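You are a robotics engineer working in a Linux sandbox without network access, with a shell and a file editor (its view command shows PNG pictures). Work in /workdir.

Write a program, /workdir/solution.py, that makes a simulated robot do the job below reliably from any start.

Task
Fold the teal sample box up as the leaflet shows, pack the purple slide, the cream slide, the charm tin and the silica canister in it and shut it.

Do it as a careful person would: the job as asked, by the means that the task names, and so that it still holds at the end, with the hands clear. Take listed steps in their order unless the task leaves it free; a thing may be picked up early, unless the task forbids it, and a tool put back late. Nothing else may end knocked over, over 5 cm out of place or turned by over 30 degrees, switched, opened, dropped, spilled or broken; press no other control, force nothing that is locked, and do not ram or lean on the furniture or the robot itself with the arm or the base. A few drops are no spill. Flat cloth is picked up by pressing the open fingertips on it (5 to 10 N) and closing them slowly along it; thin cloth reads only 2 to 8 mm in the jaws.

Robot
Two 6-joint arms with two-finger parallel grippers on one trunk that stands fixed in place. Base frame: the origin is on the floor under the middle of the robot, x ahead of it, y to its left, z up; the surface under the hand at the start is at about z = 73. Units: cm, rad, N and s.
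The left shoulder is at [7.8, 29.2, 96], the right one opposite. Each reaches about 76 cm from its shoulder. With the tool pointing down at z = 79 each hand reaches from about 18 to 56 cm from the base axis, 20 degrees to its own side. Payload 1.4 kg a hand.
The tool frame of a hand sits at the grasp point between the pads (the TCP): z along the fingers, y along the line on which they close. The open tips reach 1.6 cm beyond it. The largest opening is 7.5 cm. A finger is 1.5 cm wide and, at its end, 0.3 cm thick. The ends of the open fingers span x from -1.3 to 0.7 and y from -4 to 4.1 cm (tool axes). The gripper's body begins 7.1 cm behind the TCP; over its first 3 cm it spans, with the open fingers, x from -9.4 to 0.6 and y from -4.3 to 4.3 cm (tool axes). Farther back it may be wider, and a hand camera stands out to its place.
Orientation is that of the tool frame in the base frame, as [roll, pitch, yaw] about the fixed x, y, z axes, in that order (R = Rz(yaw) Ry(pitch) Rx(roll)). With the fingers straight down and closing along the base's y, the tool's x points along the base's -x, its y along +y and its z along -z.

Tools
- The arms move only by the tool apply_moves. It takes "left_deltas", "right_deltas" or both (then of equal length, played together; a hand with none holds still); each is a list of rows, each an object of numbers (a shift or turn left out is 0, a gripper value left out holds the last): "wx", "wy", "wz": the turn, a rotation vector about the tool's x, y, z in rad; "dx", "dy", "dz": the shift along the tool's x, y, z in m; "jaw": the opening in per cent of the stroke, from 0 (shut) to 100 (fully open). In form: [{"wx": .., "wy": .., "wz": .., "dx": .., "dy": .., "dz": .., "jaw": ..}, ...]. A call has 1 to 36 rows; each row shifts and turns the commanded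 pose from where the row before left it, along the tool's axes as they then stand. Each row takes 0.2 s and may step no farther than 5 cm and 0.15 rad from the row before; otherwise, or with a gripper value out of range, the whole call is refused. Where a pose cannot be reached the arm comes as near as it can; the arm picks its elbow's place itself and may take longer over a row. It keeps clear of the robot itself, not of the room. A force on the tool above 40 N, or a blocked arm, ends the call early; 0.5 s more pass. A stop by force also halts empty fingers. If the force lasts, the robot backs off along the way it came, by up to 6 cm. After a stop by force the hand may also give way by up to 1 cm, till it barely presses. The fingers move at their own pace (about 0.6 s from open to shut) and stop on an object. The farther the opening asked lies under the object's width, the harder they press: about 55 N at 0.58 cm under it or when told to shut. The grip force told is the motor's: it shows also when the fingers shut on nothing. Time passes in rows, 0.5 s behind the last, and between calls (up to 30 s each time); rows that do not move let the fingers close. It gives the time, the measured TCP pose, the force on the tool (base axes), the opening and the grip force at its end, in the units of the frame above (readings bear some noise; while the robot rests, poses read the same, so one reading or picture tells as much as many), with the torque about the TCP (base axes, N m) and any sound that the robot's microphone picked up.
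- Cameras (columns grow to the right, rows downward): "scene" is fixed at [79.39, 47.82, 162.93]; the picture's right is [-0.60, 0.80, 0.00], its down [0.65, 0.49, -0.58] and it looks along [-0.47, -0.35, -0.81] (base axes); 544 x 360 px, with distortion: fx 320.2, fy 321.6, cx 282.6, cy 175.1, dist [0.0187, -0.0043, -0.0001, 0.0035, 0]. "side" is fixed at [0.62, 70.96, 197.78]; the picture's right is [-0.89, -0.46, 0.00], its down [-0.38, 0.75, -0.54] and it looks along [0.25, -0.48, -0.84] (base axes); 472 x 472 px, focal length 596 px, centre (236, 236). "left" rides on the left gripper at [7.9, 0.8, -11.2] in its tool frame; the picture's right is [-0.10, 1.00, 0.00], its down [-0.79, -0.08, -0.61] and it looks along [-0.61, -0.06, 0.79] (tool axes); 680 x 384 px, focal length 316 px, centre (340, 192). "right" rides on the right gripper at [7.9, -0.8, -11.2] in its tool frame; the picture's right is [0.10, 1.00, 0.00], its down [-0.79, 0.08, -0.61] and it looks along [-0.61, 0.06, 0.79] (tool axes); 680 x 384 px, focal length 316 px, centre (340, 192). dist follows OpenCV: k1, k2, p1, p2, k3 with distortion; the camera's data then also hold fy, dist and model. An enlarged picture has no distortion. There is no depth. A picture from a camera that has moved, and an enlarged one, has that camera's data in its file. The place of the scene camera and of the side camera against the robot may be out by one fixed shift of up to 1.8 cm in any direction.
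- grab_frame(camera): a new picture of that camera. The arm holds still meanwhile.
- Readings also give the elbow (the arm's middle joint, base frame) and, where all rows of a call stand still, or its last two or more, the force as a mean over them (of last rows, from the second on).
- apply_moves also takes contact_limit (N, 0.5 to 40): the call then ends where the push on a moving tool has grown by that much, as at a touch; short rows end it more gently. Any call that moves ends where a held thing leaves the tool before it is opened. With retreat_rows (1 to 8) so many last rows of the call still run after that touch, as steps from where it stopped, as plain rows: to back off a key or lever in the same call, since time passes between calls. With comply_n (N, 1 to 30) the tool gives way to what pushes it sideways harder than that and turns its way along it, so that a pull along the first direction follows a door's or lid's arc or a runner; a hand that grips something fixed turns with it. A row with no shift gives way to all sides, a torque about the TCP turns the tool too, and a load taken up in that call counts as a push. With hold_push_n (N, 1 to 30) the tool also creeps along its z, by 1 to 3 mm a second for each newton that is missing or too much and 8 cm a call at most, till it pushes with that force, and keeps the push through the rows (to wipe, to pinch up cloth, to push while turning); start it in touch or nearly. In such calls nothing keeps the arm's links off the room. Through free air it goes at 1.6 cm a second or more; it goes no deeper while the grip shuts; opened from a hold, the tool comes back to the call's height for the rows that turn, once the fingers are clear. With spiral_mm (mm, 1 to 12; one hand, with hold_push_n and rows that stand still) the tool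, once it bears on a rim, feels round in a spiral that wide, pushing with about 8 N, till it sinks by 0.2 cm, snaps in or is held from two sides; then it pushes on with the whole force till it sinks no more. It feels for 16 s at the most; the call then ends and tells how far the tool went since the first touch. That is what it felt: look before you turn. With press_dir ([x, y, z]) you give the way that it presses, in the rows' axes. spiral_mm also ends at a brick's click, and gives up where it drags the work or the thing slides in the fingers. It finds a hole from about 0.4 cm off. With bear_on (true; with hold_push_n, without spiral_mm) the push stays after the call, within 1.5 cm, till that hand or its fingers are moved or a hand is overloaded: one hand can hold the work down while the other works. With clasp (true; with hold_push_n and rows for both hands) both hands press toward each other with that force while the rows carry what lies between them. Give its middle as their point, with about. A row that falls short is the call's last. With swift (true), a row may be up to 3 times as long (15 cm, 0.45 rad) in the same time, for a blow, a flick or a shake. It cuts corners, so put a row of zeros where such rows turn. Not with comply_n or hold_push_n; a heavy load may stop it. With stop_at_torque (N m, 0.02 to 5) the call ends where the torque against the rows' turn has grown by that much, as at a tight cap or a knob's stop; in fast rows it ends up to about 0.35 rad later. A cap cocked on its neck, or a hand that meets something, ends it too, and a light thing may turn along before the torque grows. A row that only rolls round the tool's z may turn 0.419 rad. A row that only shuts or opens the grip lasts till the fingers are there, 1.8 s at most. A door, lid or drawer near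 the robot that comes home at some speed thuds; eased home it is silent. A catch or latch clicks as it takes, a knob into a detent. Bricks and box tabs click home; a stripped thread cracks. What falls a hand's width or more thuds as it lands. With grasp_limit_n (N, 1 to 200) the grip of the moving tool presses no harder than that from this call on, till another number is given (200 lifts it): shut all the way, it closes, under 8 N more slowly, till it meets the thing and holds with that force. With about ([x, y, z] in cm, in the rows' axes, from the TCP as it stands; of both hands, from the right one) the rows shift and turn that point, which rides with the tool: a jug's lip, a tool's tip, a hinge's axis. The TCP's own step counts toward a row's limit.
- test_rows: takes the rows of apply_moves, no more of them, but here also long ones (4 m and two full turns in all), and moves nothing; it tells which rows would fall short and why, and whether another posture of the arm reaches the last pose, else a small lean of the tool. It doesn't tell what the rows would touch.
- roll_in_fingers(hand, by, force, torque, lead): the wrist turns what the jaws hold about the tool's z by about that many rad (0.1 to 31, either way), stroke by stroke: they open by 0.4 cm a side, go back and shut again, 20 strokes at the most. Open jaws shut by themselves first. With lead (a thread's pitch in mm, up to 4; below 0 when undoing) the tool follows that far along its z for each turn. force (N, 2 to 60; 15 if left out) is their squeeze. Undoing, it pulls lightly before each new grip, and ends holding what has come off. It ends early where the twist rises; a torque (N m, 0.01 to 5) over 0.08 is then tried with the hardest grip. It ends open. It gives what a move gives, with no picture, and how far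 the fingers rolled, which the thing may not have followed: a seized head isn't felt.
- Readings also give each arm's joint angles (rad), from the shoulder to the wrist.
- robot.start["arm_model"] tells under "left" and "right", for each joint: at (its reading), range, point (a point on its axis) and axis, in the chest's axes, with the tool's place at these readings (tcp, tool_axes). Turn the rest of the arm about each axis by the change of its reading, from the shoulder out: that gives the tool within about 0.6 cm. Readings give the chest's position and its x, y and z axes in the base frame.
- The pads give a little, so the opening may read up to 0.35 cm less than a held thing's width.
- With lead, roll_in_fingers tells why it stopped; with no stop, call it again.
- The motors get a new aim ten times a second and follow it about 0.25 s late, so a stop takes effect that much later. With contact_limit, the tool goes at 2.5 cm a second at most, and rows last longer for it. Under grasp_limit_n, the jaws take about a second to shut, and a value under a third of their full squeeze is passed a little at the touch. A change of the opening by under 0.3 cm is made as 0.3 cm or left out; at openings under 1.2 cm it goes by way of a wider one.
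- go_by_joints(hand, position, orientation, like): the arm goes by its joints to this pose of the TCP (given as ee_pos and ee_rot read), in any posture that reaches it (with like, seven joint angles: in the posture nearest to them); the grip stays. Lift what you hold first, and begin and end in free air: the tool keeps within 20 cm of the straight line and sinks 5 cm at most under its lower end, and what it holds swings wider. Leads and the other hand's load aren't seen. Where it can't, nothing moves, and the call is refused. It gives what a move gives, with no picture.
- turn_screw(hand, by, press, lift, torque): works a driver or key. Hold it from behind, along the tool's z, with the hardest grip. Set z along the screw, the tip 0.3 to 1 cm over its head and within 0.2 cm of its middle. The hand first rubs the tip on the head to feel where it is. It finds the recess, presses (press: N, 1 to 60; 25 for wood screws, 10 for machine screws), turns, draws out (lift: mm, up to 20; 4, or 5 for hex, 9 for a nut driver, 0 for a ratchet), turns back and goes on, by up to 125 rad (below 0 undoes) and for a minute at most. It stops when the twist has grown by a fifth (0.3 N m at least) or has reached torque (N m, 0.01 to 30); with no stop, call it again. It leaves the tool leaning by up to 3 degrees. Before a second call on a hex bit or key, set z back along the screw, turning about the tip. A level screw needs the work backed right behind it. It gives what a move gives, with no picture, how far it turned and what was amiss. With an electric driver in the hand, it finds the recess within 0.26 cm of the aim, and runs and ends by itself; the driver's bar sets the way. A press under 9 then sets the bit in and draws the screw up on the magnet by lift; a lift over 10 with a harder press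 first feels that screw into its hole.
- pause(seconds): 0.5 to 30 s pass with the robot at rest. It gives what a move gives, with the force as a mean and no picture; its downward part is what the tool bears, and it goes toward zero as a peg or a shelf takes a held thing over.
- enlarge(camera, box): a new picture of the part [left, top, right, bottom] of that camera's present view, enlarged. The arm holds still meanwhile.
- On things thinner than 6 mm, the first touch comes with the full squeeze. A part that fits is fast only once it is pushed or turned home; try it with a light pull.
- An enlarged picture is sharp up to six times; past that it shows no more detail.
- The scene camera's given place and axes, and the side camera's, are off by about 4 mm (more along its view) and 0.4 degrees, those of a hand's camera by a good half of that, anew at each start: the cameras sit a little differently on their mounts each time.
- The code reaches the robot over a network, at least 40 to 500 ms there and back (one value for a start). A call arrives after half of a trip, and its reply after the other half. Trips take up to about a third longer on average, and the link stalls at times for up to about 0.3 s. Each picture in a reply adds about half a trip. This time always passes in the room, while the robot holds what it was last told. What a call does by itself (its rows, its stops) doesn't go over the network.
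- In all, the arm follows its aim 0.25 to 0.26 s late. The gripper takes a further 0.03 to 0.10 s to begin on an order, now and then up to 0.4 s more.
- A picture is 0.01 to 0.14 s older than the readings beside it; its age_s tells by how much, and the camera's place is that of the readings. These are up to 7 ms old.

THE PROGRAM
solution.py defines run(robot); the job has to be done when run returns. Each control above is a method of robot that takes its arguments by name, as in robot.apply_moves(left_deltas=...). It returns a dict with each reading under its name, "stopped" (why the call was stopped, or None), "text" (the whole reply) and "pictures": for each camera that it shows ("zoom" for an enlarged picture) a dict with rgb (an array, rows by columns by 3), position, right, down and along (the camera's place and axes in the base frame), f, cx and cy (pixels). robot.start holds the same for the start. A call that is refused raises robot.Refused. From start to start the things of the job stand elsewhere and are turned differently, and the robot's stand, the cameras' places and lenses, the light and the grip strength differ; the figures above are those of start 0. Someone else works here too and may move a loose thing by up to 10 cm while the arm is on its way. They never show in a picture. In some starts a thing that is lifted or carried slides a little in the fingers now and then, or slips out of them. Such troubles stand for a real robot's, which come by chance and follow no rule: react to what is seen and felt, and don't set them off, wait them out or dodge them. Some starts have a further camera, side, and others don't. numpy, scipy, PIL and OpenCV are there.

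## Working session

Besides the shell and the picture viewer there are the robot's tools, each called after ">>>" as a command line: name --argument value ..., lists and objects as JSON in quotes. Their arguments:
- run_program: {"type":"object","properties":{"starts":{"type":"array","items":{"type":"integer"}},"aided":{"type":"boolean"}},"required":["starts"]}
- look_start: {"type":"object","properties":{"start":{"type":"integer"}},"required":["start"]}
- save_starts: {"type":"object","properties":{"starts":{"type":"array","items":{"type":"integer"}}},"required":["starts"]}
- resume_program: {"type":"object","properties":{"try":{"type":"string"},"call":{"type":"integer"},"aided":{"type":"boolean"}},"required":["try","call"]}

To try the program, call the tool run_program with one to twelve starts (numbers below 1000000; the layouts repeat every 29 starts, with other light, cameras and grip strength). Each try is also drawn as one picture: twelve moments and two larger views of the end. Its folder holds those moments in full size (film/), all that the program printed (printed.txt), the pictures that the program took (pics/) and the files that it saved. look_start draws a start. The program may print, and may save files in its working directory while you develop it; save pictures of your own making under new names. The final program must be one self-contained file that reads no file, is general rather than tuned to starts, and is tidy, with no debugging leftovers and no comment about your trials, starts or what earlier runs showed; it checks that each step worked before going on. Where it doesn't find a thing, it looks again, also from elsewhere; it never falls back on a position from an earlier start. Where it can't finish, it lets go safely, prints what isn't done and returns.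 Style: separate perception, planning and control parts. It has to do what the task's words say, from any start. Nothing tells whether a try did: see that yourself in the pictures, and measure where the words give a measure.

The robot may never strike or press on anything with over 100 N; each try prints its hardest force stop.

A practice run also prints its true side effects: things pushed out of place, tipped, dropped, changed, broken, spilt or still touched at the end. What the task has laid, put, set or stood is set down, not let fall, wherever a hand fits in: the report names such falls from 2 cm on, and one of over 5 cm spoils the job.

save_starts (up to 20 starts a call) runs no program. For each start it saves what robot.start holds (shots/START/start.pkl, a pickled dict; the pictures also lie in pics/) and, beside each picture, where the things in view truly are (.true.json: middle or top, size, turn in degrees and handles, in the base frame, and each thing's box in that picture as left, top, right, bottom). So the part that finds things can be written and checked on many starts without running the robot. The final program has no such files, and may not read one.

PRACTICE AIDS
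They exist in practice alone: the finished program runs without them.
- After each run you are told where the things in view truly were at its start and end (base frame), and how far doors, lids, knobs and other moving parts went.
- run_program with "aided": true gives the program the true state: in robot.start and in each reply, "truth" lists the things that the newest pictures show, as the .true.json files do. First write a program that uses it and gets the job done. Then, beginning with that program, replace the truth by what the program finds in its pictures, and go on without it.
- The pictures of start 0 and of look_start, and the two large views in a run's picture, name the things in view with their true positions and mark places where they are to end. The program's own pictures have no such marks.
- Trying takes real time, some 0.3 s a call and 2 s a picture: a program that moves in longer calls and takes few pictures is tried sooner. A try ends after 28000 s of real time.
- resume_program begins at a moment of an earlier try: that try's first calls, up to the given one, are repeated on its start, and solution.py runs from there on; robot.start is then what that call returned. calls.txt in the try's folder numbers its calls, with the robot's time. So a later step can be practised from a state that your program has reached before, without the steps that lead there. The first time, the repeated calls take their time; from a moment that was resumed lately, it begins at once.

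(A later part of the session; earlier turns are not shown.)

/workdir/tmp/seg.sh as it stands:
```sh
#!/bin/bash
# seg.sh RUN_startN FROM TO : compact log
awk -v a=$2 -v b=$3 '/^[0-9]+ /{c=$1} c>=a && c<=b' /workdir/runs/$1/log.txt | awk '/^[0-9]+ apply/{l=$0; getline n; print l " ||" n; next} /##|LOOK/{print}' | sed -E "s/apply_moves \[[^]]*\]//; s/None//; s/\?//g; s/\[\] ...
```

```bash
cd /workdir; cat src/b_perception.py
```

```text
# ======================================================================================================
# Perception: pictures
# ======================================================================================================

def sampled(image, pixels):
    u, v = np.moveaxis(pixels.astype(np.float32), -1, 0)
    return cv2.remap(image, u, v, cv2.INTER_LINEAR, borderMode=cv2.BORDER_REPLICATE)


def read_pose(reading, hand):
    return pose(reading[hand + "_ee_pos"], Rotation.from_euler("xyz", reading[hand + "_ee_rot"]).as_matrix())


def camera_pose(picture):
    axes = Rotation.from_matrix(np.stack([picture[key] for key in ("right", "down", "along")], 1))
    return pose(picture["position"], axes.as_matrix())


class View:
    """A hand camera's picture, its pose (axes: right, down, along) and the arms' readings."""

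    def __init__(self, camera, picture, joints, openings):
        self.camera, self.joints, self.openings = camera, dict(joints), dict(openings)
        self.rgb, self.focal = picture["rgb"], picture["f"]
        self.centre = np.array([picture["cx"], picture["cy"]]) - 0.5
        if "dist" in picture:
            lens, ideal = (np.array([[self.focal, 0, self.centre[0]], [0, fy, self.centre[1]], [0, 0, 1]])
                           for fy in (picture["fy"], self.focal))
            self.rgb = cv2.undistort(self.rgb, lens, np.array(picture["dist"], float), None, ideal)
        self.told = self.pose = camera_pose(picture)
        self.size = np.array(self.rgb.shape[1::-1])
        red, green, blue = np.moveaxis(cv2.GaussianBlur(self.rgb.astype(np.float32), (0, 0), 0.7), -1, 0)
        self.teal = np.minimum(green, 1.15 * blue) - red
        self.tint = self.teal / (green + 20)
        self.hidden = self.blank_mask()

    @cached_property
    def tones(self):
        return Tones(self)

    def shrunk(self, factor):
        small = copy.copy(self)
        small.focal, small.centre = self.focal / factor, self.centre / factor
        small.rgb, small.tint, small.hidden = (image[::factor, ::factor] for image in (self.rgb, self.tint, self.hidden))
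        return small

    def blank_mask(self):
        return np.zeros(self.rgb.shape[:2], np.uint8)

    def local(self, points):
        return moved(inverse(self.pose), points)

    def pixels(self, points):
        local = self.local(points)
        return local[..., :2] / np.maximum(local[..., 2:], 0.5) * self.focal + self.centre

    def shows(self, points, border=4):
        pixels = self.pixels(points)
        return (self.local(points)[..., 2] > 3) & ((pixels > border) & (pixels < self.size - 1 - border)).all(-1)

    def bares(self, points):
        """The share of the points that are in the picture and behind no arm."""
        return (self.shows(points) & (sampled(self.hidden, self.pixels(points)[None])[0] == 0)).mean()

    def on_level(self, pixels, z):
        """Where the rays through these pixels meet a level plane."""
        slopes = (np.asarray(pixels, float) - self.centre) / self.focal
        rays = slopes @ self.pose[:3, :2].T + self.pose[:3, 2]
        return self.pose[:3, 3] + rays * (z - self.pose[2, 3]) / rays[..., 2:]

    def paint(self, mask, corners, value=1):
        """Fills a polygon in space, as far as it lies before the camera."""
        local, kept = self.local(corners), []
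        for a, b in zip(local, np.roll(local, -1, 0)):
            if a[2] >= 1:
                kept.append(a)
            if (a[2] >= 1) != (b[2] >= 1):
                kept.append(a + (b - a) * (1 - a[2]) / (b[2] - a[2]))
        if len(kept) > 2:
            kept = np.array(kept)
            pixels = kept[:, :2] / kept[:, 2:] * self.focal + self.centre
            cv2.fillPoly(mask, [np.round(pixels * 8).astype(np.int32)], value, cv2.LINE_8, 3)

    def hide(self, points):
        """Marks the hull of these points as hiding what lies behind."""
        points = points[self.local(points)[:, 2] > 0.7]
        if len(points) > 2:
            cv2.fillConvexPoly(self.hidden, cv2.convexHull(self.pixels(points).astype(np.int32)), 1)


def finger_corners(opening, side):
    return np.array([(x, side * (opening / 2 + y), z) for x, y, z in (
        (0.6, -0.1, 1.7), (-0.9, -0.1, 1.7), (0.6, 0.4, 1.7), (-0.9, 0.4, 1.7), (0.6, -0.1, -7),
        (0.6, 2.7, -6), (0.6, 2.7, -8), (-9, 2.7, -7), (-9, -0.1, -7))])


FINGER_END = np.array([(0.54, 0.06, 1.6), (0.54, 0.29, 1.6), (-0.54, 0.03, 1.6), (0.54, 0.85, -1), (-3, 0.03, -1)])
PALM_CORNERS = np.array(list(itertools.product((0.8, -9.4), (-5.5, 5.5), (-6.6, -10))), float)
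BALL = unit([p for p in itertools.product((-1, 0, 1), repeat=3) if any(p)])


def finger_shift(view, corners, fine=4):
    """How far (pixels) a dark finger's end lies from where these corners of it should be; None if it is not made out."""
    pixels = view.pixels(corners)
    origin, size, slack = pixels[0] - (22, 8), np.array([44, 32]), 18
    wedge = np.ones(size[::-1] * fine, np.uint8)
    cv2.fillConvexPoly(wedge, cv2.convexHull(np.round((pixels - origin) * fine * 8).astype(np.int32)), 0, cv2.LINE_8, 3)
    grid = np.moveaxis(np.mgrid[:(size[1] + 2 * slack) * fine, :(size[0] + 2 * slack) * fine][::-1], 0, -1)
    colour = sampled(np.float32(view.rgb.max(-1) - 0.5 * view.rgb.min(-1)), origin - slack + grid / fine)
    _, match, _, spot = cv2.minMaxLoc(cv2.matchTemplate(colour, np.float32(wedge), cv2.TM_CCOEFF_NORMED))
    return np.array(spot) / fine - slack if match > 0.83 else None


def hide_arms(view, belief):
    view.hidden[:] = 0
    for hand, arm in belief.arms.items():
        tool, joints, _ = arm.chain(belief.actual(hand, view.joints[hand]))
        for side in (1, -1):
            view.hide(moved(tool, finger_corners(view.openings[hand], side)))
        view.hide(moved(tool, PALM_CORNERS))
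        if hand != view.camera:
            links = [*joints[1:5], moved(tool, (-4.4, 0, -10)), moved(tool, (8.5, 0, -12.5))]
            for a, b, radius in zip(links, links[1:], (6, 6, 5.5, 5.5, 4)):
                view.hide(np.vstack([a + radius * BALL, b + radius * BALL]))
    view.hidden = cv2.dilate(view.hidden, np.ones((7, 7), np.uint8))


# ======================================================================================================
# Perception: the edges of the box
# ======================================================================================================

def blank_chart():
    """The flat blank drawn in millimetres, each panel with its number from 1 on."""
    chart = np.zeros((700, 700), np.uint8)
    for i, panel in enumerate(PANELS.values()):
        cv2.fillPoly(chart, [np.round(panel.outline * 10 + 350).astype(np.int32)], i + 1)
    return chart


def panel_at(points):
    """The index of the panel at points of the flat blank; -1 beside it."""
    u, v = np.clip(np.round(points[:, :2] * 10 + 350), 0, 699).astype(int).T
    return CHART[v, u].astype(int) - 1


def rim_samples():
    rims = [edge_samples(panel.outline, 0.5) for panel in PANELS.values()]
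    owners = np.concatenate([np.full(len(points), i) for i, (points, _) in enumerate(rims)])
    return *map(np.vstack, zip(*rims)), owners


CHART = blank_chart()
RIM_POINTS, RIM_DIRECTIONS, RIM_OWNERS = rim_samples()
RIM_IS_CUT = panel_at(RIM_POINTS + 0.3 * RIM_DIRECTIONS[:, ::-1] * (1, -1)) < 0
RIM_IS_CUT |= np.isin(RIM_OWNERS, [i for i, name in enumerate(PANELS) if "ear" in name]) & (abs(RIM_POINTS[:, 1]) > 7.4)
MOVED_BY = np.array([[crease in creases_under(name) for crease in CREASES] for name in PANELS])


@dataclass
class Edges:
    """Points at which the box's teal ends in a picture, with their panels and their outward normals (pixels)."""
    points: np.ndarray
    owners: np.ndarray
    normals: np.ndarray


def covered(box, eye, points):
    """Whether a panel lies between the eye and each point."""
    hits = np.zeros(len(points), bool)
    for i, name in enumerate(PANELS):
        to_panel = inverse(box.frames[name])
        start, rays = moved(to_panel, eye), (points - eye) @ to_panel[:3, :3].T
        share = (CARD * (start[2] > 0) - start[2]) / (rays[:, 2] + 1e-9)
        hits |= (share > 0) & (share < 0.992) & (panel_at(start + share[:, None] * rays) == i)
    return hits


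def silhouette(view, box):
    mask = view.blank_mask()
    for name, panel in PANELS.items():
        view.paint(mask, moved(box.frames[name], lifted(panel.outline, CARD / 2)))
    return mask


def outline(view, box, inside=True):
    """The box's silhouette, rounded at the creases, and inside of it the card's cut edges, which are brown."""
    eye = view.pose[:3, 3]
    middles, along, outward, front = np.zeros((4, len(RIM_POINTS), 3))
    for i, name in enumerate(PANELS):
        frame, own = box.frames[name], RIM_OWNERS == i
        middles[own], along[own] = moved(frame, lifted(RIM_POINTS[own], CARD / 2)), RIM_DIRECTIONS[own] @ frame[:3, :2].T
        outward[own], front[own] = np.cross(along[own], frame[:3, 2]), frame[:3, 2] * np.sign((eye - frame[:3, 3]) @ frame[:3, 2])
    rays = unit(middles - eye)
    aside = unit(np.cross(along, rays))
    aside *= np.sign((aside * outward).sum(1, keepdims=True))
    points = middles + CARD / 2 * np.where(RIM_IS_CUT[:, None], front, aside)
    pixels = view.pixels(middles)
    normals = unit((view.pixels(middles + 0.05 * along) - pixels)[:, ::-1] * (1, -1) + 1e-9)
    normals *= np.sign(((view.pixels(middles + 0.05 * aside) - pixels) * normals).sum(1, keepdims=True))
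    cut = RIM_IS_CUT & (((pixels - view.pixels(points)) * normals).sum(1) > 0.8) & inside
    across = sampled(silhouette(view, box), pixels[:, None] + normals[:, None] * np.array([-2.5, 2.5, 4, 5.5])[:, None])
    kept = view.shows(points) & (across[:, 0] > 0) & (cut | ~across[:, 1:].any(1)) & ((rays * front).sum(1) < -0.1)
    kept &= sampled(view.hidden, pixels[None])[0] == 0
    if inside:
        kept[kept] = ~(covered(box, eye, middles[kept]) & across[kept, 1:].any(1))
    return Edges(points[kept], RIM_OWNERS[kept], normals[kept])


def edge_offsets(view, edges, reach):
    """How far out (pixels) the step from teal to something else lies at each point, and if there is one."""
    if not len(edges.points):
        return np.zeros(0), np.zeros(0, bool)
    steps = np.arange(-reach - 3, reach + 3.01, 0.5)
    pixels = view.pixels(edges.points)[:, None] + edges.normals[:, None] * steps[:, None]
    teal, tint, hidden = (sampled(image, pixels) for image in (view.teal, view.tint, view.hidden))
    inner, outer, steps = tint[:, :-8], np.minimum(tint[:, 6:-2], tint[:, 8:]), steps[4:-4]
    drop = np.where((inner > 0.17) & (outer < 0.6 * inner) & (hidden[:, 8:] == 0), teal[:, 2:-6] - teal[:, 6:-2], 0)
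    best = np.argmax(np.cbrt(np.maximum(drop - 3, 0)) * (1 - 0.5 * abs(steps) / (reach + 1)), 1).clip(1, len(steps) - 2)
    for _ in range(3):
        a, b, c = (drop[np.arange(len(best)), best + k] for k in (-1, 0, 1))
        best = (best + (c > b) - (a > b) * 1).clip(1, len(steps) - 2)
    a, b, c = (drop[np.arange(len(best)), best + k] for k in (-1, 0, 1))
    return steps[best] + 0.5 * np.clip(0.5 * (a - c) / np.minimum(a - 2 * b + c, -1e-6), -1, 1), b > 6


def agreement(view, box):
    """Counts the edge points that the picture bears out, less those that it does not."""
    offsets, found = edge_offsets(view, outline(view, box), 5)
    return (found * np.exp(-(offsets / 3) ** 2) - 0.4).sum()


def mismatch(view, box):
    """The teal that joins the box's silhouette from outside, and what is not teal within it, as shares of its area."""
    small = view.shrunk(2)
    drawn, teal = silhouette(small, box), (small.tint > 0.2) & (small.hidden == 0)
    within, beyond = (cv2.erode(mask, np.ones((7, 7))) > small.hidden for mask in (drawn, 1 - drawn))
    patches = cv2.connectedComponents(cv2.erode(teal.astype(np.uint8), np.ones((3, 3))))[1]
    joined = np.isin(patches, patches[within]) & (patches > 0)
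    return np.array([(joined & beyond).sum(), (within & ~teal).sum()]) / (within.sum() + 500)


def climbed(score, state, strides):
    """The best score and state that hill climbing finds; a state is an x and a y, followed by angles."""
    best, steps = score(state), np.diag([1, 1] + [5] * (len(state) - 2))
    for stride in strides:
        for _ in range(4 + 2 * len(state)):
            tries = state + stride * np.vstack([steps, -steps])
            scores = [score(attempt) for attempt in tries]
            if max(scores) <= best:
                break
            best, state = max(scores), tries[np.argmax(scores)]
    return best, state


def likeliest_box(view, box, loose, anywhere):
    """The box that covers the most teal, with the loose creases at any angle: near its last place, or anywhere."""
    small = view.shrunk(4)
    worth = np.where(small.tint > 0.17, 1.0, -1.0) * (small.hidden == 0)

    def shaped(state):
        return (box.folded(dict(zip(loose, state[3:]))) if loose else box).at(state[:3])

    def score(state):
        return worth[silhouette(small, shaped(state)) > 0].sum()

    if anywhere:
        places = np.array(list(itertools.product((34, 42, 50), (-12, 0, 12), range(0, 360, 20))), float)
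    else:
        places = place_of(box.place) + list(itertools.product((-7, 0, 7), (-7, 0, 7), (-20, 0, 20)))
    guesses = sorted((np.r_[place, [box.angles[name] for name in loose]] for place in places), key=score, reverse=True)
    rough = max((climbed(score, guess, (3, 1.5)) for guess in guesses[:10 if anywhere else 4]), key=lambda result: result[0])
    return shaped(climbed(score, rough[1], (0.8, 0.4))[1])


# ======================================================================================================
# Perception: one Kalman filter for the errors of arms and cameras and for the state of the box
# ======================================================================================================

PLAY = np.radians([0.12, 0.15, 0.15, 0.3, 0.3, 0.3])
PLAY_RANGE = 0.8


@dataclass
class Fit:
    """A state that suits a picture, the panels of the edge points sought in it, and which of them were there."""
    mean: np.ndarray
    cov: np.ndarray
    box: Box
    owners: np.ndarray
    fitting: np.ndarray

    def share(self):
        return self.fitting.sum() / max(1, len(self.fitting))

    def score(self):
        return (self.fitting - 0.4).sum()

    def shows(self, name):
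        """Whether the edges that hang on this crease were made out."""
        fitting = self.fitting[MOVED_BY[self.owners, CREASES.index(name)]]
        return fitting.sum() >= max(7, 0.7 * len(fitting))

    def is_sound(self, view):
        """Whether most edges were found, and the areas agree too; an open box may show samples."""
        spill, holes = mismatch(view, self.box)
        shut = self.box.angles["back"] + self.box.angles["lid"] > 150
        return self.share() > 0.65 and self.fitting.sum() > 15 and spill < 0.1 and holes < (0.12 if shut else 0.5)


class Belief:
    """Holds each joint's fixed offset and its changing play, the cameras' mounts, and the box."""
< truncated lines 314-369 >
... def carry_play(self, hand, joints):
        slot, kept = self.slots[hand, "play"], self.nearness(hand, joints)[0]
        self.mean[slot] *= kept
        self.cov[slot] *= kept
        self.cov[:, slot] *= kept
        self.loosen((hand, "play"), PLAY * math.sqrt(1.05 - kept ** 2))
        self.last_joints[hand] = joints

    def locate(self, view):
        """Sets the view's camera pose; returns how it shifts and turns with each entry of the state."""
        hand, slopes = view.camera, np.zeros((6, len(self.mean)))
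        arm, joints, mount = self.arms[hand], self.actual(hand, view.joints[hand]), self[hand, "mount"]
        view.pose = arm.tool(joints) @ inverse(arm.tool(view.joints[hand])) @ view.told @ pose(mount[:3], turned(mount[3:]))
        for part in ("offset", "play"):
            slopes[:, self.slots[hand, part]] = arm.jacobian(joints, view.pose[:3, 3])
        slopes[:, self.slots[hand, "mount"]] = np.kron(np.eye(2), view.pose[:3, :3])
        return slopes

    def align(self, view):
        """Learns how the camera sits on its mount from where the ends of the open fingers show."""
        hand, mount = view.camera, self.slots[view.camera, "mount"]
        tool = self.arms[hand].tool(self.actual(hand, view.joints[hand]))
        self.locate(view)
        ends = [moved(tool, (FINGER_END + EY * view.openings[hand] / 2) * (1, side, 1)) for side in (1, -1)]
        shifts = [finger_shift(view, corners) for corners in ends]
        if view.openings[hand] < 5 or any(shift is None for shift in shifts):
            return
        slopes = np.zeros((4, len(self.mean)))
        for row, (corners, normal) in zip(slopes, itertools.product(ends, np.eye(2))):
            local = view.local(corners[0])
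            gradient = np.append(normal, -normal @ local[:2] / local[2]) * view.focal / local[2]
            row[mount] = -np.r_[gradient, np.cross(local, gradient)]
        noise = np.kron(np.full((2, 2), 3.0) + 0.3 * np.eye(2), np.eye(2))
        gain = self.cov @ slopes.T @ np.linalg.inv(slopes @ self.cov @ slopes.T + noise)
        self.mean = self.mean + gain @ np.concatenate(shifts)
        self.cov = self.cov - gain @ slopes @ self.cov

    def edge_slopes(self, view, box, edges, camera_slopes):
        """How each edge point moves along its normal with each entry of the state."""
        local, points = view.local(edges.points), edges.points
        depthwise = -(edges.normals * local[:, :2]).sum(1) / local[:, 2]
        gradient = (np.c_[edges.normals, depthwise] * view.focal / local[:, 2:]) @ view.pose[:3, :3].T
        slopes = -np.c_[gradient, np.cross(points - view.pose[:3, 3], gradient)] @ camera_slopes

        def turning(point, axis):
            return np.radians(np.cross(points - point, gradient) @ axis)

        slopes[:, self.slots["place"]] = np.c_[gradient[:, :2], turning(box.place[:3, 3], EZ)]
        folds = np.stack([turning(*box.crease(name)) for name in CREASES], 1)
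        slopes[:, self.slots["creases"]] = folds * MOVED_BY[edges.owners]
        return slopes

    def fit(self, view, guess, reaches):
        """Iterated update from a first guess, with edges sought ever nearer; changes nothing yet."""
        prior, root = self.mean, np.linalg.cholesky(self.cov + 1e-12 * np.eye(len(self.mean)))
        whitened = np.linalg.solve(root, guess - prior)
        for reach in reaches:
            self.mean = prior + root @ whitened
            box, camera_slopes = self.box, self.locate(view)
            edges = outline(view, box, inside=reach <= 8)
            offsets, found = edge_offsets(view, edges, reach)
            slopes, step = self.edge_slopes(view, box, edges, camera_slopes) @ root, 0 * whitened
            for scale in max(0.5, reach / 5) * np.array([2, 2, 1, 1, 1, 1]):
                weights = found / (12 * (scale ** 2 + (offsets - slopes @ step) ** 2))
                information = slopes.T @ (slopes * weights[:, None]) + np.eye(len(prior))
                step = np.linalg.solve(information, slopes.T @ (weights * offsets) - whitened)
            whitened = whitened + step
        self.mean = prior + root @ whitened
        self.locate(view)
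        fit = Fit(self.mean, root @ np.linalg.solve(information, root.T), self.box, edges.owners,
                  found & (abs(offsets - slopes @ step) < 1.1 + 0.05 * view.focal / view.local(edges.points)[:, 2]))
        self.mean = prior
        return fit

    def with_best_angle(self, view, fit, name):
        """A guess with one crease at the angle that suits the picture best."""
        index = self.slots["creases"].start + CREASES.index(name)
        expected, spread = self.mean[index], math.sqrt(self.cov[index, index])
        angles = np.arange(max(-55 if "ear" in name else 0, expected - 3 * spread), min(130, expected + 3 * spread), 2.5)
        guess = fit.mean.copy()
        guess[index] = max(angles, key=lambda angle: agreement(view, fit.box.folded({name: angle}))
                           - ((angle - expected) / spread) ** 2 / 2)
        return guess

    def best_fit(self, view, guess):
        """Fits the whole, then each crease that is in doubt; None if the picture does not bear the result out."""
        fit = max((self.fit(view, guess, (30, 20, 12, 8, 8, 5, 3)[first:]) for first in (0, 2, 3)), key=Fit.score)
        for name in self.doubtful():
            fit = self.fit(view, self.with_best_angle(view, fit, name), (5, 3))
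        fit = self.fit(view, fit.mean, (3,))
        return fit if fit.is_sound(view) else None

    def better_fit(self, view, fit, angles):
        """Tries other angles for some creases; they take the place of the expected ones if they suit the picture better."""
        expected = self.mean.copy()
        self["creases"][:] = list((self.box.angles | angles).values())
        rival = self.best_fit(view, self.mean)
        if rival and (not fit or rival.score() > fit.score() and rival.share() > fit.share()):
            return rival
        self.mean = expected
        return fit

    def update(self, view, anywhere=False, otherwise=None):
        """Takes a hand camera's picture in, if the box can be made out in it; returns the fit or None."""
        self.carry_play(view.camera, view.joints[view.camera])
        self.loosen("creases", [np.clip(abs(angle) / 25, 0.1, 1) * (self.spread(name) < 2.5) for name, angle in self.box.angles.items()])
        self.align(view)
        self.locate(view)
        hide_arms(view, self)
        fit = None if anywhere else self.best_fit(view, self.mean)
        if otherwise and (not fit or fit.share() < 0.95):
            fit = self.better_fit(view, fit, otherwise)
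        if not fit or fit.share() < 0.8:
            self.locate(view)
            guess, known = self.mean.copy(), self.cov.copy()
            likeliest = likeliest_box(view, self.box, [name for name in CREASES if self.spread(name) > 6], anywhere)
            guess[:3 + len(CREASES)] = *place_of(likeliest.place), *likeliest.angles.values()
            guess[2] = self.mean[2] + wrapped(guess[2] - self.mean[2])
            self.loosen("place", (50, 50, 500) if anywhere else (5, 5, 15))
            elsewhere, self.cov = self.best_fit(view, guess), known
            if elsewhere and elsewhere.share() > 0.8 and elsewhere.score() > (1.3 * fit.score() if fit else 0) + 12:
                fit = elsewhere
        if fit:
            unseen = {name: (self.box.angles[name], self.spread(name)) for name in self.doubtful() if not fit.shows(name)}
            self.mean, self.cov = fit.mean, fit.cov
            for name, (angle, spread) in unseen.items():
                self.expect({name: angle}, spread)
        self.locate(view)
        return fit


# ======================================================================================================
# Perception: the samples and the table
# ======================================================================================================

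class Tones:
    """Which pixels of a view show the bare table, and which the samples' colours."""

    def __init__(self, view):
        red, green, blue = np.moveaxis(np.log(cv2.GaussianBlur(view.rgb.astype(np.float32), (0, 0), 1) + 4), -1, 0)
        shade = np.dstack([red - green, blue - green, green])
        brown = (abs(shade[..., :2] - (0.21, -0.23)) < 0.12).all(-1) & (view.hidden == 0)
        shade -= np.median(shade[brown], 0) if brown.any() else (0.21, -0.23, 4.7)
        plain = (abs(shade) < (0.06, 0.07, 0.6)).all(-1) & brown
        sums = cv2.blur(np.dstack([shade, 1 + 0 * red]) * plain[..., None], (161, 161))
        redness, blueness, brightness = np.moveaxis(shade - sums[..., :3] / (sums[..., 3:] + 0.02), -1, 0)
        self.bare = (abs(redness) < 0.065) & (abs(blueness) < 0.085) & (brightness < 0.3)
        rosy = (redness > 0.15) & (blueness > 0.17) & (blueness < redness + 0.2)
        self.purple = (blueness > 0.33) & (redness > -0.25) & (brightness < 0.4) & ~rosy
        self.pale = ~self.bare & (redness > -0.3) & (abs(blueness - 0.15) < 0.27) & (brightness > -0.2) & ~self.purple | rosy
        self.pink = self.pale & (redness > -0.08) & (blueness > 0.17)


def figure(view, sample):
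    """The sample's silhouette in a view; of the tin only the top, since its side mirrors the table."""
    mask = view.blank_mask()
    for part in sample.parts:
        shown = part[part[:, 2] > 0] if sample.parts is TIN else part
        pixels = view.pixels(moved(flat_pose(*sample.place), shown))
        cv2.fillConvexPoly(mask, cv2.convexHull(np.round(pixels * 8).astype(np.int32)), 1, cv2.LINE_8, 3)
    return mask


def blob_places(view, coloured, sample):
    """First guesses from the patches of a sample's colour that have about its size."""
    count, labels, stats, _ = cv2.connectedComponentsWithStats(cv2.erode(coloured.astype(np.uint8), np.ones((3, 3))))
    for i in np.flatnonzero(stats[1:, cv2.CC_STAT_AREA] > 25) + 1:
        points = view.on_level(np.argwhere(labels == i)[::3, ::-1], TABLE + 1.8)
        spreads, axes = np.linalg.eigh(np.cov(points[:, :2].T))
        length = 4 * math.sqrt(spreads[1])
        if view.local(points)[:, 2].min() > 5 and (7 < length < 19 if sample.is_slide else 1.5 < length < 6):
            yield np.array([*points.mean(0)[:2], heading(axes[:, 1]) + 90])


def sightings(view, box, sample):
    """The places at which a view may show the sample, each with its credibility from 0 to 1."""
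    tones, visible = view.tones, view.hidden == 0
    coloured = (tones.purple if "purple" in sample.name else tones.pale) & visible
    worth = (2 * coloured.astype(np.float32) - 1) * visible
    ground = tones.bare | (silhouette(view, box) > 0) & ~coloured

    def score(place):
        mask = figure(view, sample.at(place))
        return cv2.mean(worth, mask)[0] * cv2.countNonZero(mask)

    guesses = list(blob_places(view, coloured, sample))
    if sample.place is not None and view.shows(sample.cloud()).mean() > 0.5:
        guesses.append(sample.place)
    for guess in guesses:
        fits = [climbed(score, guess + (0, 0, turn), (0.8, 0.3, 0.1)) for turn in ((0, 180) if sample.is_slide else (0,))]
        seen = sample.at(max(fits, key=lambda fit: fit[0])[1] * (1, 1, sample.is_slide))
        mask, cloud = figure(view, seen), seen.cloud()
        distance = cv2.distanceTransform(1 - mask, cv2.DIST_L2, 3) * view.local(cloud)[:, 2].mean() / view.focal
        inside, ring = (mask > 0) & visible, (distance > 0.3) & (distance < 1.2) & visible
        if view.bares(cloud) > 0.5 and inside.any() and ring.any():
            pink = tones.pink[inside].mean()
            hue = 0.6 + 0.4 * pink if sample.parts is TIN else 1 - 0.7 * pink
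            yield view.bares(cloud) * coloured[inside].mean() * ground[ring].mean() * hue, seen


def best_sighting(views, box, sample, plausible):
    """The sample where the views agree on it most, or None."""
    found = [(weight, seen) for view in views for weight, seen in sightings(view, box, sample)
             if weight > 0.55 and plausible(seen)]

    def support(sighting):
        return sighting[0] + sum(weight ** 2 for weight, seen in found if seen.distance(sighting[1]) < 3)

    return max(found, key=support)[1] if found else None


CELL = 0.5
CELLS = np.stack(np.meshgrid(np.arange(5, 95, CELL), np.arange(-80, 80, CELL), [TABLE], indexing="ij"), -1)[:, :, 0]


def cells_near(points, distance):
    return cKDTree(points[:, :2]).query(CELLS[..., :2], distance_upper_bound=distance)[0] < distance


class Table:
    """The table's near edge and right end, and what stands on it besides the things of the job."""

    def __init__(self, views, known):
        seen = bare = 0
        for view in views:
            pixels = view.pixels(CELLS)
            shown = view.shows(CELLS, 0) & (sampled(view.hidden, pixels) == 0) & (unit(view.pose[:3, 3] - CELLS)[..., 2] > 0.45)
            seen, bare = seen + shown, bare + shown * sampled(view.tones.bare.astype(np.uint8), pixels)
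        share, known = bare / np.maximum(seen, 1), cells_near(known, 2)
        worth = np.where(seen > 0, 2 * share - 1, -0.05) * ~known * (CELLS[..., :2] < (62, 35)).all(-1)
        self.frame = self.corner(worth * ((worth > 0) | (np.cumsum(worth > 0.9, 0) < 12)))
        taken = (share < 0.25) & (seen > 0) & ~known & (self.inset(CELLS) > 2)
        taken = cv2.morphologyEx(taken.astype(np.uint8), cv2.MORPH_OPEN, np.ones((7, 7))) > 0
        self.obstacles = self.relief(taken)
        self.free = CELLS[(seen > 0) & ~taken & (self.inset(CELLS) > 0)]

    @staticmethod
    def corner(worth):
        """The frame whose first quadrant takes in the most worth."""
        def best(yaw):
            local = CELLS[..., :2].reshape(-1, 2) @ rotation(EZ, yaw)[:2, :2]
            bins = np.arange(5, 75, CELL), np.arange(-85, 70, CELL)
            sums = np.histogram2d(*local.T, bins, weights=worth.ravel())[0][::-1, ::-1].cumsum(0).cumsum(1)[::-1, ::-1]
            i, j = np.unravel_index(sums.argmax(), sums.shape)
            return sums.max(), flat_pose(0, 0, yaw) @ pose((bins[0][i], bins[1][j], 0))

        return max(map(best, np.arange(-5, 5.1, 0.5)), key=lambda result: result[0])[1]

    def relief(self, taken):
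        """Points on the obstacles: what stands at the back is taken to be tall and to lean away, the rest to be low."""
        behind = moved(inverse(self.frame), CELLS)[..., 0] > 37
        low = taken & (np.cumsum(taken & ~behind, 0) > 0) & (np.cumsum(np.diff(taken, axis=0, prepend=0) > 0, 0) == 1)
        heights = np.where(low, 7, np.minimum(2 * CELL * np.cumsum(taken & ~low, 0), 35))
        rim = taken & (cv2.erode(taken.astype(np.uint8), np.ones((3, 3))) == 0)
        points = CELLS + heights[..., None] * EZ
        return np.vstack([points[::4, ::4][taken[::4, ::4]], points[rim][::3], CELLS[rim & low][::3] + 3 * EZ])

    def inset(self, points):
        """How far points lie in from the table's edges."""
        return moved(inverse(self.frame), points)[..., :2].min(-1)
```

```bash
cd /workdir; cat dev/mont.py; python dev/mont.py 2 680 runs/118_start139/v574_right.jpg runs/118_start139/v577_right.jpg runs/118_start139/v580_right.jpg runs/118_start139/v583_right.jpg; W=260 tmp/seg.sh 118_start139 570 584 | head -40; cat tmp/lib.py; sed -n 1,60p dev/dbg.py
```

```text
import sys,pickle,glob
from PIL import Image,ImageDraw
def load(f):
    if f.endswith('.pkl'): return Image.fromarray(pickle.load(open(f,'rb'))[0]['rgb'])
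    return Image.open(f).convert('RGB')
cols=int(sys.argv[1]); w=int(sys.argv[2]); fs=sys.argv[3:]
ims=[load(f) for f in fs]; ims=[m.resize((w,int(m.height*w/m.width)),Image.LANCZOS) for m in ims]
rows=[ims[i:i+cols] for i in range(0,len(ims),cols)]
W=Image.new('RGB',(w*cols,sum(max(m.height for m in r) for r in rows))); y=0;k=0
for r in rows:
    for i,m in enumerate(r):
        W.paste(m,(i*w,y)); ImageDraw.Draw(W).text((i*w+3,y+3),fs[k].split('/')[-1][:-4],fill=(255,255,0)); k+=1
    y+=max(m.height for m in r)
W.save('/workdir/tmp/a.png')
570 LOOK left -1.00 n0 err[0.3 -2.4 -3.5] front86/90 top83/87 inner96/92
570 SIGHT charm tin [34.8 8.8 -0.0] [34.6 10.7 74.4 72.0 0.0]
570 STEP packing the silica canister
571 [41.7 9.8 -176.0]  w+=94 w-=94 || l gap 0.5 1d F[1.8 0.1 1.0] w7.5 | r gap 0.3 1d F[0.9 -0.1 0.4] w7.45
573 [41.7 9.8 -176.0]  w+=94 w-=94 || l gap 0.5 1d F[1.3 0.1 0.4] w7.5 | r gap 0.5 0d F[0.4 -0.1 0.0] w7.45
574 LOOK right -1.00 n0 err[0.3 -2.4 -3.5] front86/90 top83/87 inner96/92
574 SIGHT silica canister [65.2 -47.0 0.0] [68.3 -42.7 74.5 55.0 0.0]
574 CARRY silica canister [65.2 -47.0 0.0] True
576 [41.7 9.8 -176.0]  w+=94 w-=94 || l gap 0.4 1d F[0.9 0.3 0.4] w7.5 | r gap 0.5 0d F[1.5 -0.3 0.8] w7.15
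577 LOOK right -1.00 n0 err[0.3 -2.4 -3.5] front86/90 top83/87 inner96/92
577 SIGHT silica canister [68.3 -42.7 74.5 55.0 0.0]
579 [41.7 9.8 -176.0]  w+=94 w-=94 || l gap 0.4 1d F[0.6 0.0 0.1] w7.5 | r gap 0.6 1d F[2.0 -0.9 1.0] w7.45
580 LOOK right -1.00 n0 err[0.3 -2.4 -3.5] front86/90 top83/87 inner96/92
580 SIGHT silica canister [65.0 -46.9 0.0] [68.3 -42.7 74.5 55.0 0.0]
580 CARRY silica canister [65.0 -46.9 0.0] True
582 [41.7 9.8 -176.0]  w+=94 w-=94 || l gap 0.4 1d F[0.9 0.1 -0.3] w7.5 | r gap 0.5 0d F[2.9 -1.4 1.1] w7.15
583 LOOK right -1.00 n0 err[0.3 -2.4 -3.5] front86/90 top83/87 inner96/92
583 SIGHT silica canister [68.3 -42.7 74.5 55.0 0.0]
import sys,glob,pickle,time
exec(''.join(open(f).read() for f in sorted(glob.glob('/workdir/src/[a-z]_*.py'))+['/workdir/dev/dbg.py']))
def start(s): return pickle.load(open(f'/workdir/shots/{s}/start.pkl','rb'))
sys.path.insert(0,'/workdir/tmp'); from lay import truth as true_things
def load(f):
    cam,told,focal,centre,rgb,joints,openings,truth,fresh,mean,*pre=pickle.load(open(f,'rb'))
    v=View(cam,dict(rgb=rgb,f=focal,cx=centre[0]+.5,cy=centre[1]+.5,position=told[:3,3],right=told[:3,0],down=told[:3,1],along=told[:3,2]),joints,openings)
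    v.pre=pre[0] if pre else None
    return v,truth,fresh,mean
def views(folder,own=True):
    """views located with the belief at the time (own) or after the survey"""
    ck=pickle.load(open(folder+'/ck_survey.pkl','rb')); b=Belief(start(0)); b.arms={h:Kinematics(ck['start'],h) for h in HANDS}; out=[]
    for f in sorted(glob.glob(folder+'/v*.vw')):
        v,t,fr,mean=load(f); v.n=int(f.split('/v')[-1][:3]); b.mean=(mean if own or v.n>ck['n'] else ck['mean']).copy(); b.last_joints=dict(v.joints); b.locate(v); hide_arms(v,b); v.truth=t; v.box=b.box; v.survey=v.n<=ck['n']; out.append(v)
    return out
def grid(ims,cols,out='/workdir/tmp/a.png'):
    ims=list(ims)
    while len(ims)%cols: ims.append(0*ims[0])
    cv2.imwrite(out,np.vstack([np.hstack(ims[i:i+cols]) for i in range(0,len(ims),cols)])[...,::-1])
def replay(f):
    """belief before this view, and the view"""
    import os
    j=offjob(sorted(glob.glob(os.path.dirname(f)+'/ck_*.pkl') or ['/workdir/runs/084_start4/ck_0.pkl'])[0]); v,t,fr,mean=load(f); b=j.belief
    if v.pre: b.mean,b.cov,b.last_joints=v.pre
    else: b.mean=mean
    v.truth=t; v.true={k:t[n]['now'] for k,n in TRUE_NAMES.items() if n in t}; return b,v
def marked(v,box,k=2,reach=3):
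    im=cv2.resize(v.rgb,None,fx=k,fy=k,interpolation=cv2.INTER_CUBIC); e=outline(v,box); o,f=edge_offsets(v,e,reach)
    for p,oo,ff in zip(v.pixels(e.points),o,f): cv2.circle(im,tuple(int(t) for t in (p+.5)*k),2,(0,255,0) if ff and abs(oo)<1.6 else (255,255,0) if ff else (255,0,0),-1)
    return im


# ---------------------------------------------------------------- development only
import pickle, sys, time, os, traceback
np.set_printoptions(precision=2, suppress=True, linewidth=200)
TRUE_NAMES={'front':'front wall','top':'wall top','inner':'inner wall','back':'back wall','lid':'lid','flap':'lid flap','side+':'right side','side-':'left side','front ear+':'right front ear','front ear-':'left front ear','back ear+':'right back ear','back ear-':'left back ear','wing+':'right lid wing','wing-':'left lid wing'}
def short(n): return ''.join(w[0] for w in n[:-1].split())+n[-1] if n[-1] in '+-' else n
def f1(v): return '['+' '.join(f'{x:.1f}' for x in v)+']'
def f2(v): return '['+' '.join(f'{x:.2f}' for x in v)+']'
MUTE=set(); LOUD=False; CHEAT=False
class Spy:
    """wraps the robot: counts calls, keeps the truth, logs"""
    def __init__(s,robot,n=0):
        s.r=robot; s.start=robot.start; s.n=n; s.truth={}; s.fresh=set(); s.log=open('log.txt','w'); s.see(robot.start); s.Refused=robot.Refused; s.views=[]; s.mute=MUTE
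    def see(s,r):
        if r.get('truth'):
            t={t['name'].replace('teal sample box','').strip() or 'box':t for t in r['truth']}; s.truth.update(t); s.fresh=set(t)
    def __getattr__(s,name):
        def call(**kw):
            r=getattr(s.r,name)(**kw); s.n+=1; s.see(r)
            if name=='test_rows': s.log.write(f"{s.n} test {[ (k,v[:150]) for k,v in r.items() if 'short' in k]}\n")
            elif name!='grab_frame' and name!='enlarge':
                snd=[l for l in r['text'].split('\n') if 'sound' in l.lower() or 'heard' in l.lower() or 'click' in l.lower()]
                if 'out of reach' in r['text']: snd+=[re.sub(r'[\[\]]','',l)[:300] for l in r['text'].split('\n') if 'out of reach' in l]
                s.log.write(f"{s.n} {name} {[k for k in kw]} {r['stopped']} {snd} {s.line()}\n")
                if LOUD and (snd or r['stopped']): print('   call',s.n,r['stopped'],snd)
                if LOUD and 'out of reach' in r['text']: print('   call',s.n,[l[:400] for l in r['text'].split('\n') if 'out of reach' in l])
            s.log.flush(); return r
        return call
    def angles(s): return {k:s.truth[v]['now'] for k,v in TRUE_NAMES.items() if v in s.truth}
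    def place(s): b=s.truth['box']; return [b['centre'][0],b['centre'][1],b['yaw']]
    def line(s):
        if 'box' not in s.truth: return ''
        b=s.truth['box']
        return f1(s.place())+(f" t{b['tilt']}" if b['tilt'] else '')+' '+' '.join(f"{short(k)}={a:.0f}"+('' if TRUE_NAMES[k] in s.fresh else '?') for k,a in s.angles().items() if abs(a)>0.5 and k not in s.mute)
def cheat(belief,spy):
    belief.forget(belief.slots['place'],(.04,.04,.3),spy.place()); belief.expect(spy.angles(),0.5)
def drawn(view,box,k=1):
    im=cv2.resize(view.rgb,None,fx=k,fy=k,interpolation=cv2.INTER_CUBIC)
    for c in cv2.findContours(view.hidden,cv2.RETR_LIST,cv2.CHAIN_APPROX_SIMPLE)[0]: cv2.polylines(im,[c*k],True,(90,90,255),1)
    for n,p in PANELS.items():
        X=moved(box.frames[n],lifted(p.outline,CARD/2))
        for a,b in zip(X,np.roll(X,-1,0)):
            if view.local(a)[2]>2 and view.local(b)[2]>2:
                cv2.line(im,*[tuple(int(t) for t in np.round(((view.pixels(q)+.5)*k-.5)*8)) for q in(a,b)],(255,255,0),1,cv2.LINE_AA,3)
    return im
def save_png(name,im): cv2.imwrite(name,im[...,::-1])
def dump_state(spy,belief,arms,name,extra=None):
    st=dict(spy.start); st['pictures']={h:{k:v for k,v in st['pictures'][h].items() if k!='rgb'} for h in HANDS}
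    pickle.dump(dict(n=spy.n,start=st,mean=belief.mean,cov=belief.cov,last=belief.last_joints,cmd=arms.commands,told=arms.told_openings,grips=arms.grips,reading={k:v for k,v in arms.reading.items() if k!='pictures'},truth=spy.truth,extra=extra),open(f'ck_{name}.pkl','wb'))
    if name!=str(name) or name[0]!='c': spy.log.write(f'{spy.n} CK {name}\n')
def load_state(robot,path):
    d=pickle.load(open(path,'rb')); spy=Spy(robot,d['n']); spy.start=d['start']; spy.truth=d['truth']|spy.truth
    belief=Belief(d['start']); belief.mean,belief.cov,belief.last_joints=d['mean'],d['cov'],d['last']
    arms=Arms(spy,belief); arms.take(d['reading']); arms.commands,arms.told_openings,arms.grips=d['cmd'],d['told'],d['grips']
    return spy,belief,arms,d['extra']
def desc(s,box=None):
    T=s.aims[min(2,len(s.aims)-1)].pose
    if box: T=inverse(box.place)@T
    return f"{s.hand} m={s.merit:.2f} p={f1(T[:3,3])} z={f2(T[:3,2])} x={f2(T[:3,0])}"
```

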